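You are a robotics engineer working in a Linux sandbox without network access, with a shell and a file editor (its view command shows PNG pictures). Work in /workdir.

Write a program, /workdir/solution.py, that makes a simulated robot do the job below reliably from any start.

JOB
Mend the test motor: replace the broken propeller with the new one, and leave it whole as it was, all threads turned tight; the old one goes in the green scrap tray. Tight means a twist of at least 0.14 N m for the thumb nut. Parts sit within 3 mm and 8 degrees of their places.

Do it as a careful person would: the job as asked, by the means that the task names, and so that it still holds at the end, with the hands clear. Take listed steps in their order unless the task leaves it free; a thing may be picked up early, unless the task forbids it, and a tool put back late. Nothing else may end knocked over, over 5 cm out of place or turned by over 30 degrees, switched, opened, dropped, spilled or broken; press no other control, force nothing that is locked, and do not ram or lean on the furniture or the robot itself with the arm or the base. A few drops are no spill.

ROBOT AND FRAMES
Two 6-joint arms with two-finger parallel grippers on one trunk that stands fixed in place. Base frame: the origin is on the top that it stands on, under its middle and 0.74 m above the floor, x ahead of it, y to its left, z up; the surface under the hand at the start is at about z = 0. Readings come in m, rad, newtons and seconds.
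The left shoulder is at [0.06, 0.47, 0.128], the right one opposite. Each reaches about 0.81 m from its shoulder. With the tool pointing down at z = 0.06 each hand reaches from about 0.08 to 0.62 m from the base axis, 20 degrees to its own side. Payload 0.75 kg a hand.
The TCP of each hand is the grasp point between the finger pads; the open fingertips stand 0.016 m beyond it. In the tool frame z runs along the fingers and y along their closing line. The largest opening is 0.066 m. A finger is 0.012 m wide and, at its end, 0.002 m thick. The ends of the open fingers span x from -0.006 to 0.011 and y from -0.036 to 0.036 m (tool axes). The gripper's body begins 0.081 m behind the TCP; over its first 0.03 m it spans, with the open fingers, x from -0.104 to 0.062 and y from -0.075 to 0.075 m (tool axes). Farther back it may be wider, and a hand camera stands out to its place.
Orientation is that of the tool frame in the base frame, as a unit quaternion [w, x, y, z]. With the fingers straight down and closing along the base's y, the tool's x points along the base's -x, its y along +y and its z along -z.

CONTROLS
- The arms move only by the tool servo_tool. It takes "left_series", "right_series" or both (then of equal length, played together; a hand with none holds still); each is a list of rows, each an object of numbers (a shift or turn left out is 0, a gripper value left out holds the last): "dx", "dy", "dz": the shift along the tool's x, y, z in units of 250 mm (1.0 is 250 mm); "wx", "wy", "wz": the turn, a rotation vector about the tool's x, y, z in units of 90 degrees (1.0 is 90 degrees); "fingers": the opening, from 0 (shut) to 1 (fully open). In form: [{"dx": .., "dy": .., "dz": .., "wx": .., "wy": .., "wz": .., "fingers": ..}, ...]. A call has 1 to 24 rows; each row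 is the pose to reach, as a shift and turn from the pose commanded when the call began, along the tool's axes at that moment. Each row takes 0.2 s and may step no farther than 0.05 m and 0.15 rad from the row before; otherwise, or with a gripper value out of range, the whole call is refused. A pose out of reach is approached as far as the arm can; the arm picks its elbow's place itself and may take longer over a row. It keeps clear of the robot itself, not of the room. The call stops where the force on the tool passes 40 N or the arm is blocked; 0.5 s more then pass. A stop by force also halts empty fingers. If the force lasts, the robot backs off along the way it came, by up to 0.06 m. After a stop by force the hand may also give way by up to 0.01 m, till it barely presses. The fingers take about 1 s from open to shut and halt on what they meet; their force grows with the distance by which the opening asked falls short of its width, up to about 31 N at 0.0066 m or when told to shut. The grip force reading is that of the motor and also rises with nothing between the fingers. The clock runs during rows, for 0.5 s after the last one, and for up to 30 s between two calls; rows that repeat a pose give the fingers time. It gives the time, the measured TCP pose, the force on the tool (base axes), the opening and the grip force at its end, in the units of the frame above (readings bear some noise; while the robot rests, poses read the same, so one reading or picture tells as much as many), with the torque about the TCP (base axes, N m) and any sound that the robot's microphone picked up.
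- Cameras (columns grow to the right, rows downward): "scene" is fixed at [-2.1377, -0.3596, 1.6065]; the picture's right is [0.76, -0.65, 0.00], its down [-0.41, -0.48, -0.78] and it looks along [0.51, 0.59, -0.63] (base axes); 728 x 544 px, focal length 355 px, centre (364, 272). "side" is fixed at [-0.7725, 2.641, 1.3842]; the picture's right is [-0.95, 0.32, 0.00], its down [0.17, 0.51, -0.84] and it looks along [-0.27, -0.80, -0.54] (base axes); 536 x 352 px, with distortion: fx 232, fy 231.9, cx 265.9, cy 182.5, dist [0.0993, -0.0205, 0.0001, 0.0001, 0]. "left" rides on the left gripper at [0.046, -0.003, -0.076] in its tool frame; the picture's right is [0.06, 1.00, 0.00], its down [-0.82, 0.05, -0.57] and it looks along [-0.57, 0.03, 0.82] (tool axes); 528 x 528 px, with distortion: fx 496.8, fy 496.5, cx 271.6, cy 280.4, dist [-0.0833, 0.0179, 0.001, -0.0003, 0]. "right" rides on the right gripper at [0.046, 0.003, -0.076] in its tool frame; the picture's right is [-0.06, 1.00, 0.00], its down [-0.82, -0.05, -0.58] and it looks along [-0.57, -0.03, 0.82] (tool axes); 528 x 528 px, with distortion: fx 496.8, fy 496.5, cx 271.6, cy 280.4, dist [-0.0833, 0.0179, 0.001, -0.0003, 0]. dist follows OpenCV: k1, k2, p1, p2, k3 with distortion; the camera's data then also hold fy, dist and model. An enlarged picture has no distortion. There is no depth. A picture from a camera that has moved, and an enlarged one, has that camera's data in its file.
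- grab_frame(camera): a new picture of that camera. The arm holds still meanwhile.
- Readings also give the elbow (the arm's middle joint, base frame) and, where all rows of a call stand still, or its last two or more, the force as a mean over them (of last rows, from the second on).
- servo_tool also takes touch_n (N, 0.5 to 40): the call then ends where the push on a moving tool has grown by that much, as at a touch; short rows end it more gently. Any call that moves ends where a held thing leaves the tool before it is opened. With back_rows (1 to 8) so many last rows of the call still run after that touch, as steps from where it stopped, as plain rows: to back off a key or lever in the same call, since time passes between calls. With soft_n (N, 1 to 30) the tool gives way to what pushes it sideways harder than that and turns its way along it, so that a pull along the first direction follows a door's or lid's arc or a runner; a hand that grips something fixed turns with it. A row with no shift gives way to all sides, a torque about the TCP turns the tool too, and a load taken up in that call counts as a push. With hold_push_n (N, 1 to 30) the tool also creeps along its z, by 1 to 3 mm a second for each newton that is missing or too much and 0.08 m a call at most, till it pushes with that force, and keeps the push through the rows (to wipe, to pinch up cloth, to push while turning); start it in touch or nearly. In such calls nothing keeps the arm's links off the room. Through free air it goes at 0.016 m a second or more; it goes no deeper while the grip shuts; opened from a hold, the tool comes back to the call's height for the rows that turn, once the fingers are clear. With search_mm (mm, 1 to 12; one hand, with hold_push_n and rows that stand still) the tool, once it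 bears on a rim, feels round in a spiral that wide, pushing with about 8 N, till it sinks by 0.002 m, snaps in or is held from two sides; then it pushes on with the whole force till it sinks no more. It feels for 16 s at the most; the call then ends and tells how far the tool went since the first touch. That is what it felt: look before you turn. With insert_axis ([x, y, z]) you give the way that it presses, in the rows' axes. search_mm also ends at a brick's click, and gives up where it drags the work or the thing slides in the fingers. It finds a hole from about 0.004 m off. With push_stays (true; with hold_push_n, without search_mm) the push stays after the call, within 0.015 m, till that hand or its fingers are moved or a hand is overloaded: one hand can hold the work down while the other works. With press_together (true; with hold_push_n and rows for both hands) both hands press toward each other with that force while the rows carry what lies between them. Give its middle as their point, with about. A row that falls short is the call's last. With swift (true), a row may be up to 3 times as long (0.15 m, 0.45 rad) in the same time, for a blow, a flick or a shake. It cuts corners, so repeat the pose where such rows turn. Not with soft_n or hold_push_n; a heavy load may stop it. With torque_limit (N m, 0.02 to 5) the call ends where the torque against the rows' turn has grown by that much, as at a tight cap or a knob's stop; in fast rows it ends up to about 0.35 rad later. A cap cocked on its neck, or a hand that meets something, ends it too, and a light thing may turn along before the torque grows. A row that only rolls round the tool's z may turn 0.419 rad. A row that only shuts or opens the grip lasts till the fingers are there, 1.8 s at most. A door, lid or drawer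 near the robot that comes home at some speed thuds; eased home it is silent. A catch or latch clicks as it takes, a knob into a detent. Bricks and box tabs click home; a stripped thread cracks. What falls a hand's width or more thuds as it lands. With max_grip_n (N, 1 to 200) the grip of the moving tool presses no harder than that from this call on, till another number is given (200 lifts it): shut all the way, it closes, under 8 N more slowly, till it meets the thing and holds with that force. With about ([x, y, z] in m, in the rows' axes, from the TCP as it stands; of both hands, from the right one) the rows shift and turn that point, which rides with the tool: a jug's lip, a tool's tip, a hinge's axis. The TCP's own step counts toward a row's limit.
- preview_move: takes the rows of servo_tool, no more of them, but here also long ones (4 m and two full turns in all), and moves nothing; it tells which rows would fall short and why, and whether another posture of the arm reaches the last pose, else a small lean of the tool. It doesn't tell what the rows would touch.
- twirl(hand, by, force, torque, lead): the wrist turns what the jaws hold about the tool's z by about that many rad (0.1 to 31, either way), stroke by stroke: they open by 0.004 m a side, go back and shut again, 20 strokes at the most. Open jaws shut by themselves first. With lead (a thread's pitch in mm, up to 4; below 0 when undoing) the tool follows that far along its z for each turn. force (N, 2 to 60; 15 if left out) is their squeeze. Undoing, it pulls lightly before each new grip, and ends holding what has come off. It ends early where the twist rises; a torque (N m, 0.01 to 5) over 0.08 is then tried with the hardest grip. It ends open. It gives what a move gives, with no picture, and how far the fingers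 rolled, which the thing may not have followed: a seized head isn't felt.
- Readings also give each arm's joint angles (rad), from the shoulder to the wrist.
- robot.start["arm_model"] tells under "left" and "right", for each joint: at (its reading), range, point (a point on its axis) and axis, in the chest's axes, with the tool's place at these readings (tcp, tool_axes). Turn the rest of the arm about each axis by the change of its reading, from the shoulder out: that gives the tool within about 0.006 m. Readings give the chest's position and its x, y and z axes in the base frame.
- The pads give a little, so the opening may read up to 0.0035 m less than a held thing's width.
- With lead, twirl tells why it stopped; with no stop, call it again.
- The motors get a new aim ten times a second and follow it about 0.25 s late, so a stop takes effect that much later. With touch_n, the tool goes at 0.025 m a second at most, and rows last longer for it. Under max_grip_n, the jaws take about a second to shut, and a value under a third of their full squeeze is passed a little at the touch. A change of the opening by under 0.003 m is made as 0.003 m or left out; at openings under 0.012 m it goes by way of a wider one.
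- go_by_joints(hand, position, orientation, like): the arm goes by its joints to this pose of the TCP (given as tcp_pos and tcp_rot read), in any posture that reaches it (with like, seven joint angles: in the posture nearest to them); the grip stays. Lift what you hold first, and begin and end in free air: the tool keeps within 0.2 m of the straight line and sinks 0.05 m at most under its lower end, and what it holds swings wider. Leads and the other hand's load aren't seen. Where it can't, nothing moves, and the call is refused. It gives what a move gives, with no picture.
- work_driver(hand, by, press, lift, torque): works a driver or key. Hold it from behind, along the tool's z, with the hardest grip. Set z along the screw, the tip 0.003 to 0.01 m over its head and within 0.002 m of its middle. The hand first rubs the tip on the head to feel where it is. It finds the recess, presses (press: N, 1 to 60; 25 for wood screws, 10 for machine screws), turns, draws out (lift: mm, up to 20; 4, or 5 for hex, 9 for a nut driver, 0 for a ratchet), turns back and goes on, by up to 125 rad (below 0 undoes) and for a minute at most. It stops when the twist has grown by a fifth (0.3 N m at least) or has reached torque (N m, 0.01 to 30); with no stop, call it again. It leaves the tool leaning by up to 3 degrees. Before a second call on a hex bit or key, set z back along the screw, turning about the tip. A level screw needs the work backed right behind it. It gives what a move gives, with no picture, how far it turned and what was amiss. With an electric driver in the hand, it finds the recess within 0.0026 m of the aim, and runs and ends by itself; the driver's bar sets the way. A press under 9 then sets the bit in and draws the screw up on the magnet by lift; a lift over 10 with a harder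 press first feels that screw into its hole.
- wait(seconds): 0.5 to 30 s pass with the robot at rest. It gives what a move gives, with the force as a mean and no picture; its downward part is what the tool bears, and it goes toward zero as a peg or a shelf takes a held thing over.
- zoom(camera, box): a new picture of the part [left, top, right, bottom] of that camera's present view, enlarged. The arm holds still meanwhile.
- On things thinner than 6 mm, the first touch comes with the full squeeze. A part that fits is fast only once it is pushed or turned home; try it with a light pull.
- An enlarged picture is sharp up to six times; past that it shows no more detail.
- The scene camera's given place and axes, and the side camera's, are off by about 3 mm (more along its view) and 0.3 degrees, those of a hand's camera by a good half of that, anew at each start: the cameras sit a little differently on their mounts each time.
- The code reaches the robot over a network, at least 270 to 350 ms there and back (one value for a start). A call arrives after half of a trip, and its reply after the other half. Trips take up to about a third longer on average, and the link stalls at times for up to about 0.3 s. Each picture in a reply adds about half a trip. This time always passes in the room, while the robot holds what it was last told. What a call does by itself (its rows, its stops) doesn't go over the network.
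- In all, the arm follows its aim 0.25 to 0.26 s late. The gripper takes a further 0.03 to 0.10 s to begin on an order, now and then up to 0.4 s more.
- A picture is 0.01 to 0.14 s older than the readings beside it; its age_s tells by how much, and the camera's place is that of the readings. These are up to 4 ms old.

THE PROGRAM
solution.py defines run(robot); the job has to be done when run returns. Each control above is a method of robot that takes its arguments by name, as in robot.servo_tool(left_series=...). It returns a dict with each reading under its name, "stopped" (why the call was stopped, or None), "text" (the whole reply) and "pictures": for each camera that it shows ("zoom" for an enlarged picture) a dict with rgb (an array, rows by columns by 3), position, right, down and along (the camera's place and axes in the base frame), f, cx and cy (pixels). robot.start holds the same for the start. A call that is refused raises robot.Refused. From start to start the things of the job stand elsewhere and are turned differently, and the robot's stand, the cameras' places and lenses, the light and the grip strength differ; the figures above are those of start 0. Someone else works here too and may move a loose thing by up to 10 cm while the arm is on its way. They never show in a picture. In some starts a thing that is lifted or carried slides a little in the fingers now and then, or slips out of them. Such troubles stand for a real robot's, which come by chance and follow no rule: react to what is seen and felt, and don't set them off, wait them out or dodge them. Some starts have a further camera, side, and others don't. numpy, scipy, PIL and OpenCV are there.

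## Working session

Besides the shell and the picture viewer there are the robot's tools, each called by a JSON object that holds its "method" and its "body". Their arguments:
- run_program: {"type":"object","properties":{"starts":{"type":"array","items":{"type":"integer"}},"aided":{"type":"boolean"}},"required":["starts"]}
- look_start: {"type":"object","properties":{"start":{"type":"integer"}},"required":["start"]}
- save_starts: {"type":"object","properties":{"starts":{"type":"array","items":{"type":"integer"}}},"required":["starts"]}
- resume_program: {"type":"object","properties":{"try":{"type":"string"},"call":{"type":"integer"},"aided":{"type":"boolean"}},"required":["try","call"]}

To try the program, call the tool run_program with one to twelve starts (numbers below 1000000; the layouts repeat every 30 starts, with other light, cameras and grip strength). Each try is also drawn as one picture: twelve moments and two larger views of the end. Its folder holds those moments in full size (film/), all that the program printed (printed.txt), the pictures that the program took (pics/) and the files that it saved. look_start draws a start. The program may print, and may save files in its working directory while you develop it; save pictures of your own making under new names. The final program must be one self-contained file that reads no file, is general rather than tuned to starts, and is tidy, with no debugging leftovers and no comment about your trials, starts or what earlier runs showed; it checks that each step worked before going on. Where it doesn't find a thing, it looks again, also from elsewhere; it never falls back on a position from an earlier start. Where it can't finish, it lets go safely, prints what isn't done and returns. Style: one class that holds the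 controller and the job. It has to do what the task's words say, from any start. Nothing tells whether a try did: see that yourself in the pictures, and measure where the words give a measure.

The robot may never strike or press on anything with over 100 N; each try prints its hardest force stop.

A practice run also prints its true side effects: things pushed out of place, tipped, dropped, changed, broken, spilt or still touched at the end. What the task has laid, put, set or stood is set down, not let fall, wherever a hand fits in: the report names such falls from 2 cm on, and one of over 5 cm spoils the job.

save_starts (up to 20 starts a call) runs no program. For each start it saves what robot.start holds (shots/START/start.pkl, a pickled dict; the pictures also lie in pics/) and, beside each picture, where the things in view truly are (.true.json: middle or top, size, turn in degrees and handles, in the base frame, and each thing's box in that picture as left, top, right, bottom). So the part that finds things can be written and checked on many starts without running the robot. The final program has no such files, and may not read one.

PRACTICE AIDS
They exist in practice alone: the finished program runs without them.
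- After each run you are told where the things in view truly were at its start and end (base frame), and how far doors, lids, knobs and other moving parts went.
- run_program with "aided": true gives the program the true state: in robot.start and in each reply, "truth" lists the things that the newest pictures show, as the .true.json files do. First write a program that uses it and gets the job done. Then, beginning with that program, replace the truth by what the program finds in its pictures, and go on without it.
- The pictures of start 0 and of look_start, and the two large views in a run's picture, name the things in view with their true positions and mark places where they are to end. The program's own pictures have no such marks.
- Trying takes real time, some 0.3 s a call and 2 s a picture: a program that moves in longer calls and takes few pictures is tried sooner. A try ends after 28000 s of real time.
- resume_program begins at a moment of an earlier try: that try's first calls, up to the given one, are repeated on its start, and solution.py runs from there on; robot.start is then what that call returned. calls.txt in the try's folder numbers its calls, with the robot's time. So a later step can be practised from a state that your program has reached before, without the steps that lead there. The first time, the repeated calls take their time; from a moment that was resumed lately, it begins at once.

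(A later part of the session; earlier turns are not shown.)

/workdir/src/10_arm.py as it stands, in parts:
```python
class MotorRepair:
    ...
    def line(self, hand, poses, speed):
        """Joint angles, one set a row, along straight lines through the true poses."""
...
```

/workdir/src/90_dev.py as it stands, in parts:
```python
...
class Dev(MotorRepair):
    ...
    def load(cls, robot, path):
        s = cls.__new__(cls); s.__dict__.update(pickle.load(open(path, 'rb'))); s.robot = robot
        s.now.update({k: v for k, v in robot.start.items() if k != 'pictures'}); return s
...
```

View /workdir/v/a.png

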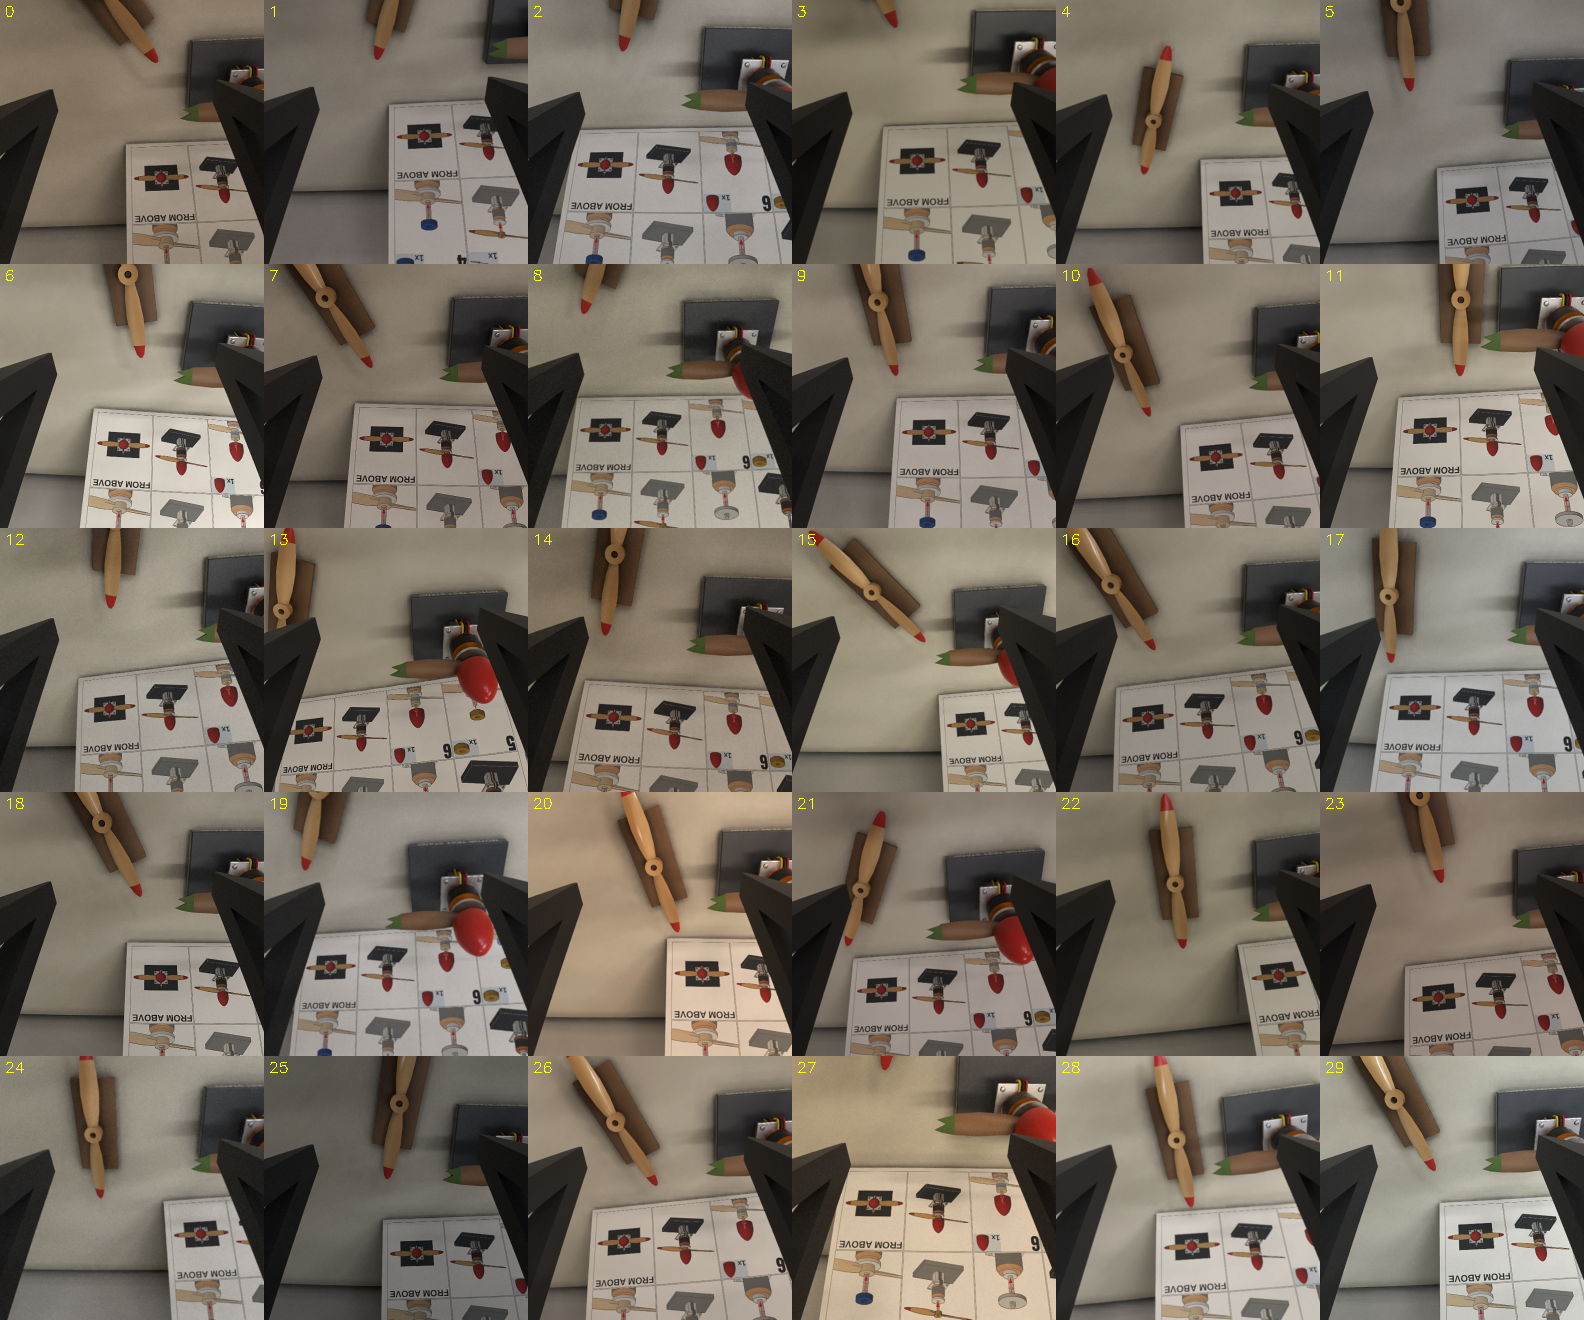

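```bash
cd /workdir; cat > lay.py <<'E'
import json,glob,numpy as np,cv2
ims=[]
for s in range(30):
    T={}
    for f in glob.glob(f'shots/{s}/pics/*.true.json'):
        d=json.load(open(f))
        for t in d['things']: T[t['name']]=t
    im=np.full((260,330,3),255,np.uint8); P=lambda x,y:(int((0.5-y)*330),int((0.72-x)*330))
    for n,t in T.items():
        if 'centre' not in t: continue
        c=t['centre']; a=np.radians(t['yaw']); u=np.array([np.cos(a),np.sin(a)]); w=np.array([-u[1],u[0]]); sz=t['size']
        pts=[np.array(c[:2])+u*sz[0]/2*i+w*sz[1]/2*j for i,j in((1,1),(1,-1),(-1,-1),(-1,1))]
        cv2.polylines(im,[np.array([P(*p) for p in pts])],True,(0,150,0) if 'tray' in n else (0,0,0),1)
    cv2.line(im,P(0.081,-.47),P(0.081+.227*.97,.5),(0,0,255)); cv2.line(im,P(0.081,.47),P(0.081+.227*.97,-.5),(255,0,0))
    cv2.circle(im,P(0,0),13,(0,0,0)); cv2.putText(im,str(s),(4,16),0,0.5,(0,0,255),1); ims.append(im)
    S=np.array(T['motor test stand']['centre'][:2]); n=T['new propeller']; a=np.radians(n['yaw']); d=S-n['centre'][:2]
    print(s,S,n['centre'][:2],n['yaw'],'stand in hand frame',np.round([d@[np.cos(a),np.sin(a)],d@[-np.sin(a),np.cos(a)]],3))
cv2.imwrite('v/a.png',np.vstack([np.hstack(ims[k:k+5]) for k in range(0,30,5)]))
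E
python3 lay.py
```

```text
0 [ 0.39 -0.04] [0.262, -0.224] 34.0 stand in hand frame [0.209 0.081]
1 [ 0.34 -0.14] [0.267, -0.337] -21.0 stand in hand frame [-0.002  0.21 ]
2 [ 0.39 -0.04] [0.251, -0.186] -16.0 stand in hand frame [0.093 0.179]
3 [ 0.34 -0.09] [0.19, -0.296] 18.0 stand in hand frame [0.206 0.15 ]
4 [ 0.39 -0.04] [0.436, -0.25] -17.0 stand in hand frame [-0.105  0.187]
5 [ 0.39 -0.04] [0.253, -0.251] -2.0 stand in hand frame [0.13  0.216]
6 [ 0.39 -0.04] [0.3, -0.197] 11.0 stand in hand frame [0.118 0.137]
7 [ 0.39 -0.04] [0.322, -0.276] 24.0 stand in hand frame [0.158 0.188]
8 [ 0.39 -0.09] [0.239, -0.251] -28.0 stand in hand frame [0.058 0.213]
9 [ 0.39 -0.04] [0.34, -0.258] 3.0 stand in hand frame [0.061 0.215]
10 [ 0.39 -0.04] [0.374, -0.3] 7.0 stand in hand frame [0.048 0.256]
11 [ 0.34 -0.09] [0.317, -0.211] -4.0 stand in hand frame [0.015 0.122]
12 [ 0.39 -0.04] [0.275, -0.222] -13.0 stand in hand frame [0.071 0.203]
13 [ 0.39 -0.04] [0.336, -0.294] -22.0 stand in hand frame [-0.045  0.256]
14 [ 0.39 -0.04] [0.305, -0.228] -12.0 stand in hand frame [0.044 0.202]
15 [ 0.39 -0.04] [0.321, -0.23] 38.0 stand in hand frame [0.171 0.107]
16 [ 0.39 -0.14] [0.34, -0.393] 21.0 stand in hand frame [0.137 0.218]
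17 [ 0.39 -0.04] [0.373, -0.297] -9.0 stand in hand frame [-0.023  0.256]
18 [ 0.39 -0.04] [0.318, -0.227] 23.0 stand in hand frame [0.139 0.144]
19 [ 0.39 -0.04] [0.249, -0.211] -26.0 stand in hand frame [0.052 0.216]
20 [ 0.39 -0.04] [0.375, -0.203] 15.0 stand in hand frame [0.057 0.154]
21 [ 0.39 -0.04] [0.363, -0.236] -28.0 stand in hand frame [-0.068  0.186]
22 [ 0.39 -0.04] [0.372, -0.227] -4.0 stand in hand frame [0.005 0.188]
23 [ 0.39 -0.04] [0.25, -0.231] 5.0 stand in hand frame [0.156 0.178]
24 [ 0.39 -0.04] [0.387, -0.264] -3.0 stand in hand frame [-0.009  0.224]
25 [ 0.39 -0.04] [0.33, -0.19] -10.0 stand in hand frame [0.033 0.158]
26 [ 0.39 -0.04] [0.353, -0.249] 22.0 stand in hand frame [0.113 0.18 ]
27 [ 0.34 -0.09] [0.192, -0.221] -16.0 stand in hand frame [0.106 0.167]
28 [ 0.39 -0.04] [0.378, -0.18] 1.0 stand in hand frame [0.014 0.14 ]
29 [ 0.39 -0.04] [0.329, -0.245] 20.0 stand in hand frame [0.127 0.172]
```

View /workdir/v/a.png

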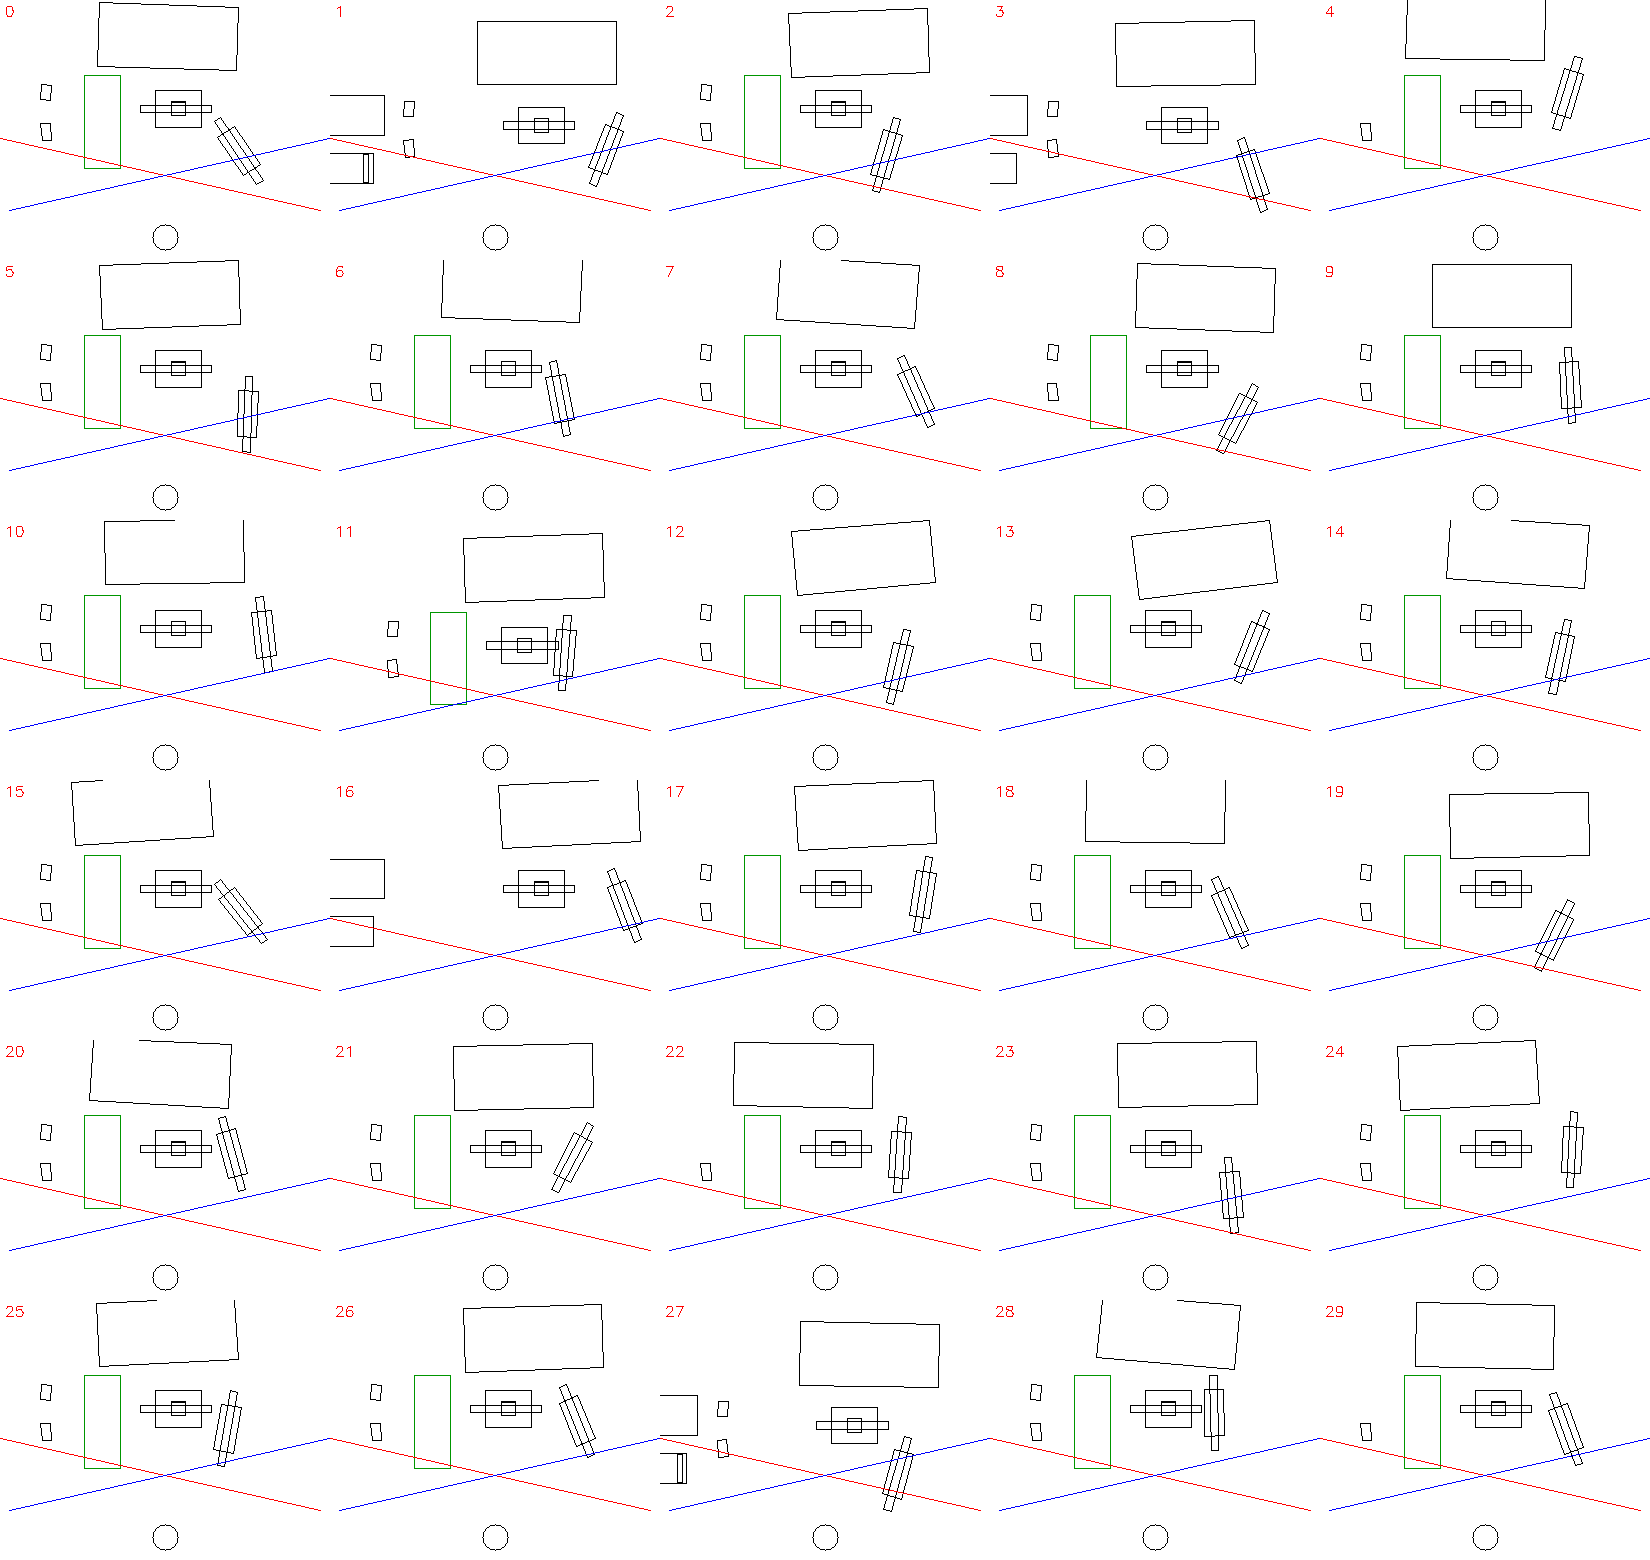

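```bash
cd /workdir; cat > col.py <<'E'
import pickle,json,glob,numpy as np,cv2
np.set_printoptions(precision=2,suppress=True,linewidth=200)
def white(rgb):
    px=rgb[20:170].reshape(-1,3).astype(float); px=px[px.sum(1)>np.percentile(px.sum(1),40)]
    return np.median(px/px.mean(1,keepdims=True),0)
ims=[]
for s in range(30):
    st=pickle.load(open(f'shots/{s}/start.pkl','rb')); out=[]
    for h in('right','left'):
        rgb=st['pictures'][h]['rgb']; w=white(rgb); out.append(w)
        if s%3==0 or s in (1,16):
            x=cv2.GaussianBlur(rgb.astype(np.float32),(0,0),1)/w; x*=160/np.percentile(x.mean(2),85)
            ims.append(cv2.resize(np.clip(x[:,:,::-1],0,255).astype(np.uint8),None,fx=.5,fy=.5,interpolation=cv2.INTER_AREA))
    print(s,*out)
cv2.imwrite('v/a.png',np.vstack([np.hstack(ims[k:k+6]) for k in range(0,24,6)]))
E
python3 col.py
```

```text
0 [1.14 1.01 0.85] [1.11 1.01 0.87]
1 [1.08 1.01 0.91] [1.06 1.   0.94]
2 [1.06 1.01 0.93] [1.11 1.   0.89]
3 [1.11 1.03 0.86] [1.11 1.02 0.87]
4 [1.08 1.02 0.9 ] [1.06 1.02 0.91]
5 [1.04 1.01 0.95] [1.04 1.01 0.95]
6 [1.08 1.02 0.9 ] [1.06 1.02 0.91]
7 [1.11 1.01 0.88] [1.07 1.01 0.91]
8 [1.09 1.02 0.89] [1.07 1.03 0.91]
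9 [1.09 1.01 0.9 ] [1.06 1.02 0.93]
10 [1.1  1.01 0.89] [1.1  1.01 0.88]
11 [1.08 1.02 0.89] [1.03 1.02 0.94]
12 [1.07 1.02 0.91] [1.09 1.02 0.9 ]
13 [1.09 1.02 0.89] [1.06 1.   0.94]
14 [1.13 1.02 0.85] [1.15 1.   0.85]
15 [1.09 1.03 0.88] [1.11 1.04 0.84]
16 [1.08 1.02 0.89] [1.21 1.02 0.77]
17 [1.03 1.01 0.96] [1.07 1.01 0.92]
18 [1.08 1.02 0.9 ] [1.06 1.02 0.92]
19 [1.05 1.01 0.94] [1.03 1.02 0.96]
20 [1.17 1.01 0.82] [1.12 1.02 0.87]
21 [1.09 1.   0.91] [1.08 1.   0.92]
22 [1.1  1.03 0.87] [1.01 1.04 0.94]
23 [1.12 1.   0.88] [1.12 1.01 0.88]
24 [1.06 1.02 0.92] [1.05 1.02 0.93]
25 [1.05 1.02 0.93] [1.07 1.02 0.91]
26 [1.11 1.01 0.88] [1.1  1.02 0.88]
27 [1.16 1.03 0.82] [1.17 1.02 0.81]
28 [1.07 1.02 0.91] [1.11 1.01 0.87]
29 [1.04 1.02 0.94] [1.02 1.01 0.97]
```

View /workdir/v/a.png

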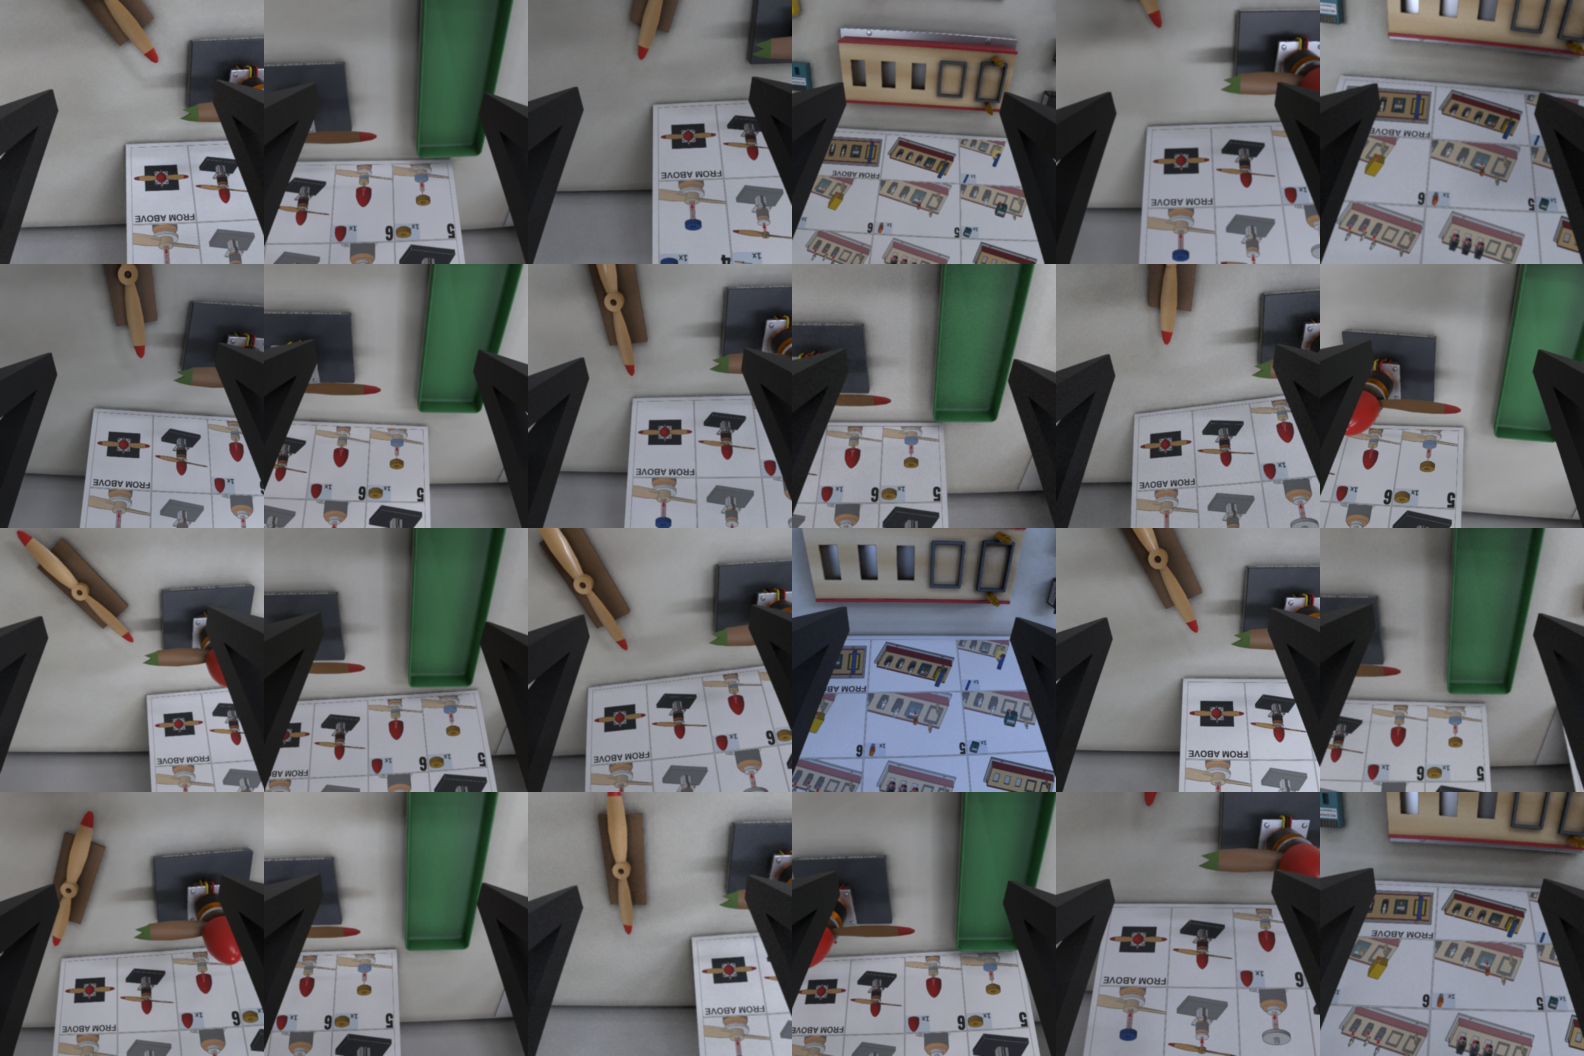

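```bash
cd /workdir; cat > col.py <<'E'
import pickle,json,glob,numpy as np,cv2
np.set_printoptions(precision=2,suppress=True,linewidth=200)
def bal(im):
    rgb=cv2.GaussianBlur(im.astype(np.float32),(0,0),0.7)
    pale = rgb[::4, ::4].reshape(-1, 3) + 1
    pale = pale[pale.min(1) > 0.6 * pale.max(1)]
    pale = pale[pale.sum(1) >= np.percentile(pale.sum(1), 60)]
    return rgb*160/np.median(pale,0)
L=pickle.load(open('runs/017_start0/log.pkl','rb'))
def show(n,i,*pts):
    x=bal(L[i]['pic']['rgb'])
    for u,v in pts:
        c=x[v-2:v+3,u-2:u+3].mean((0,1)); print(n,i,np.round(c),'g/r %.2f b/r %.2f b/g %.2f'%(c[1]/c[0],c[2]/c[0],c[2]/c[1]))
show('nut',0,(268,270),(230,230),(268,165)); show('nut',2,(280,185),(250,150)); show('nut',3,(280,72),(252,50)); show('cone',3,(100,60),(90,40),(120,90))
show('washer',7,(268,245),(230,200),(268,137)); show('washer',10,(272,62),(258,45)); show('old',19,(270,255),(235,215),(270,330),(270,80)); show('oldtip',19,(295,470))
show('new',22,(310,135),(350,195),(230,50),(250,70)); show('block',22,(350,120),(300,175)); show('tip',22,(392,255)); show('tray',26,(290,200),(185,150),(290,390))
show('table',1,(380,150),(200,260),(270,400),(100,50)); show('leaflet',22,(480,430));show('base',3,(200,350));show('finger',3,(60,280),(130,250))
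E
python3 col.py
```

```text
nut 0 [84. 64. 15.] g/r 0.77 b/r 0.18 b/g 0.24
nut 0 [78. 59. 14.] g/r 0.76 b/r 0.17 b/g 0.23
nut 0 [118.  93.  46.] g/r 0.79 b/r 0.39 b/g 0.50
nut 2 [78. 60. 14.] g/r 0.77 b/r 0.18 b/g 0.24
nut 2 [70. 54. 11.] g/r 0.76 b/r 0.16 b/g 0.21
nut 3 [189. 155.  57.] g/r 0.82 b/r 0.30 b/g 0.37
nut 3 [66. 50. 11.] g/r 0.76 b/r 0.18 b/g 0.23
cone 3 [137.  37.  34.] g/r 0.27 b/r 0.25 b/g 0.92
cone 3 [138.  41.  36.] g/r 0.30 b/r 0.26 b/g 0.88
cone 3 [120.  44.  41.] g/r 0.36 b/r 0.34 b/g 0.93
washer 7 [13. 37. 79.] g/r 2.87 b/r 6.11 b/g 2.13
washer 7 [11. 32. 71.] g/r 3.06 b/r 6.75 b/g 2.20
washer 7 [46. 58. 86.] g/r 1.26 b/r 1.88 b/g 1.49
washer 10 [15. 37. 77.] g/r 2.52 b/r 5.26 b/g 2.09
washer 10 [ 9. 29. 61.] g/r 3.12 b/r 6.53 b/g 2.09
old 19 [96. 71. 49.] g/r 0.74 b/r 0.51 b/g 0.69
old 19 [83. 61. 41.] g/r 0.74 b/r 0.49 b/g 0.67
old 19 [87. 64. 46.] g/r 0.74 b/r 0.52 b/g 0.71
old 19 [109.  81.  58.] g/r 0.74 b/r 0.53 b/g 0.71
oldtip 19 [61. 81. 46.] g/r 1.31 b/r 0.75 b/g 0.57
new 22 [156. 127.  91.] g/r 0.82 b/r 0.58 b/g 0.71
new 22 [150. 120.  85.] g/r 0.80 b/r 0.57 b/g 0.71
new 22 [167. 142. 111.] g/r 0.85 b/r 0.66 b/g 0.78
new 22 [197. 178. 159.] g/r 0.90 b/r 0.81 b/g 0.89
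block 22 [98. 78. 65.] g/r 0.80 b/r 0.67 b/g 0.84
block 22 [85. 68. 55.] g/r 0.80 b/r 0.64 b/g 0.81
tip 22 [141.  41.  37.] g/r 0.29 b/r 0.27 b/g 0.92
tray 26 [53. 92. 63.] g/r 1.75 b/r 1.19 b/g 0.68
tray 26 [38. 73. 46.] g/r 1.93 b/r 1.22 b/g 0.63
tray 26 [37. 72. 44.] g/r 1.97 b/r 1.20 b/g 0.61
table 1 [125. 125. 125.] g/r 0.99 b/r 1.00 b/g 1.00
table 1 [91. 88. 85.] g/r 0.96 b/r 0.94 b/g 0.97
table 1 [151. 151. 149.] g/r 1.00 b/r 0.99 b/g 0.99
table 1 [147. 145. 144.] g/r 0.98 b/r 0.98 b/g 1.00
leaflet 22 [ 94.  95. 101.] g/r 1.01 b/r 1.07 b/g 1.06
base 3 [43. 44. 49.] g/r 1.03 b/r 1.12 b/g 1.09
finger 3 [37. 38. 39.] g/r 1.03 b/r 1.05 b/g 1.02
finger 3 [39. 38. 39.] g/r 1.00 b/r 1.01 b/g 1.01
```

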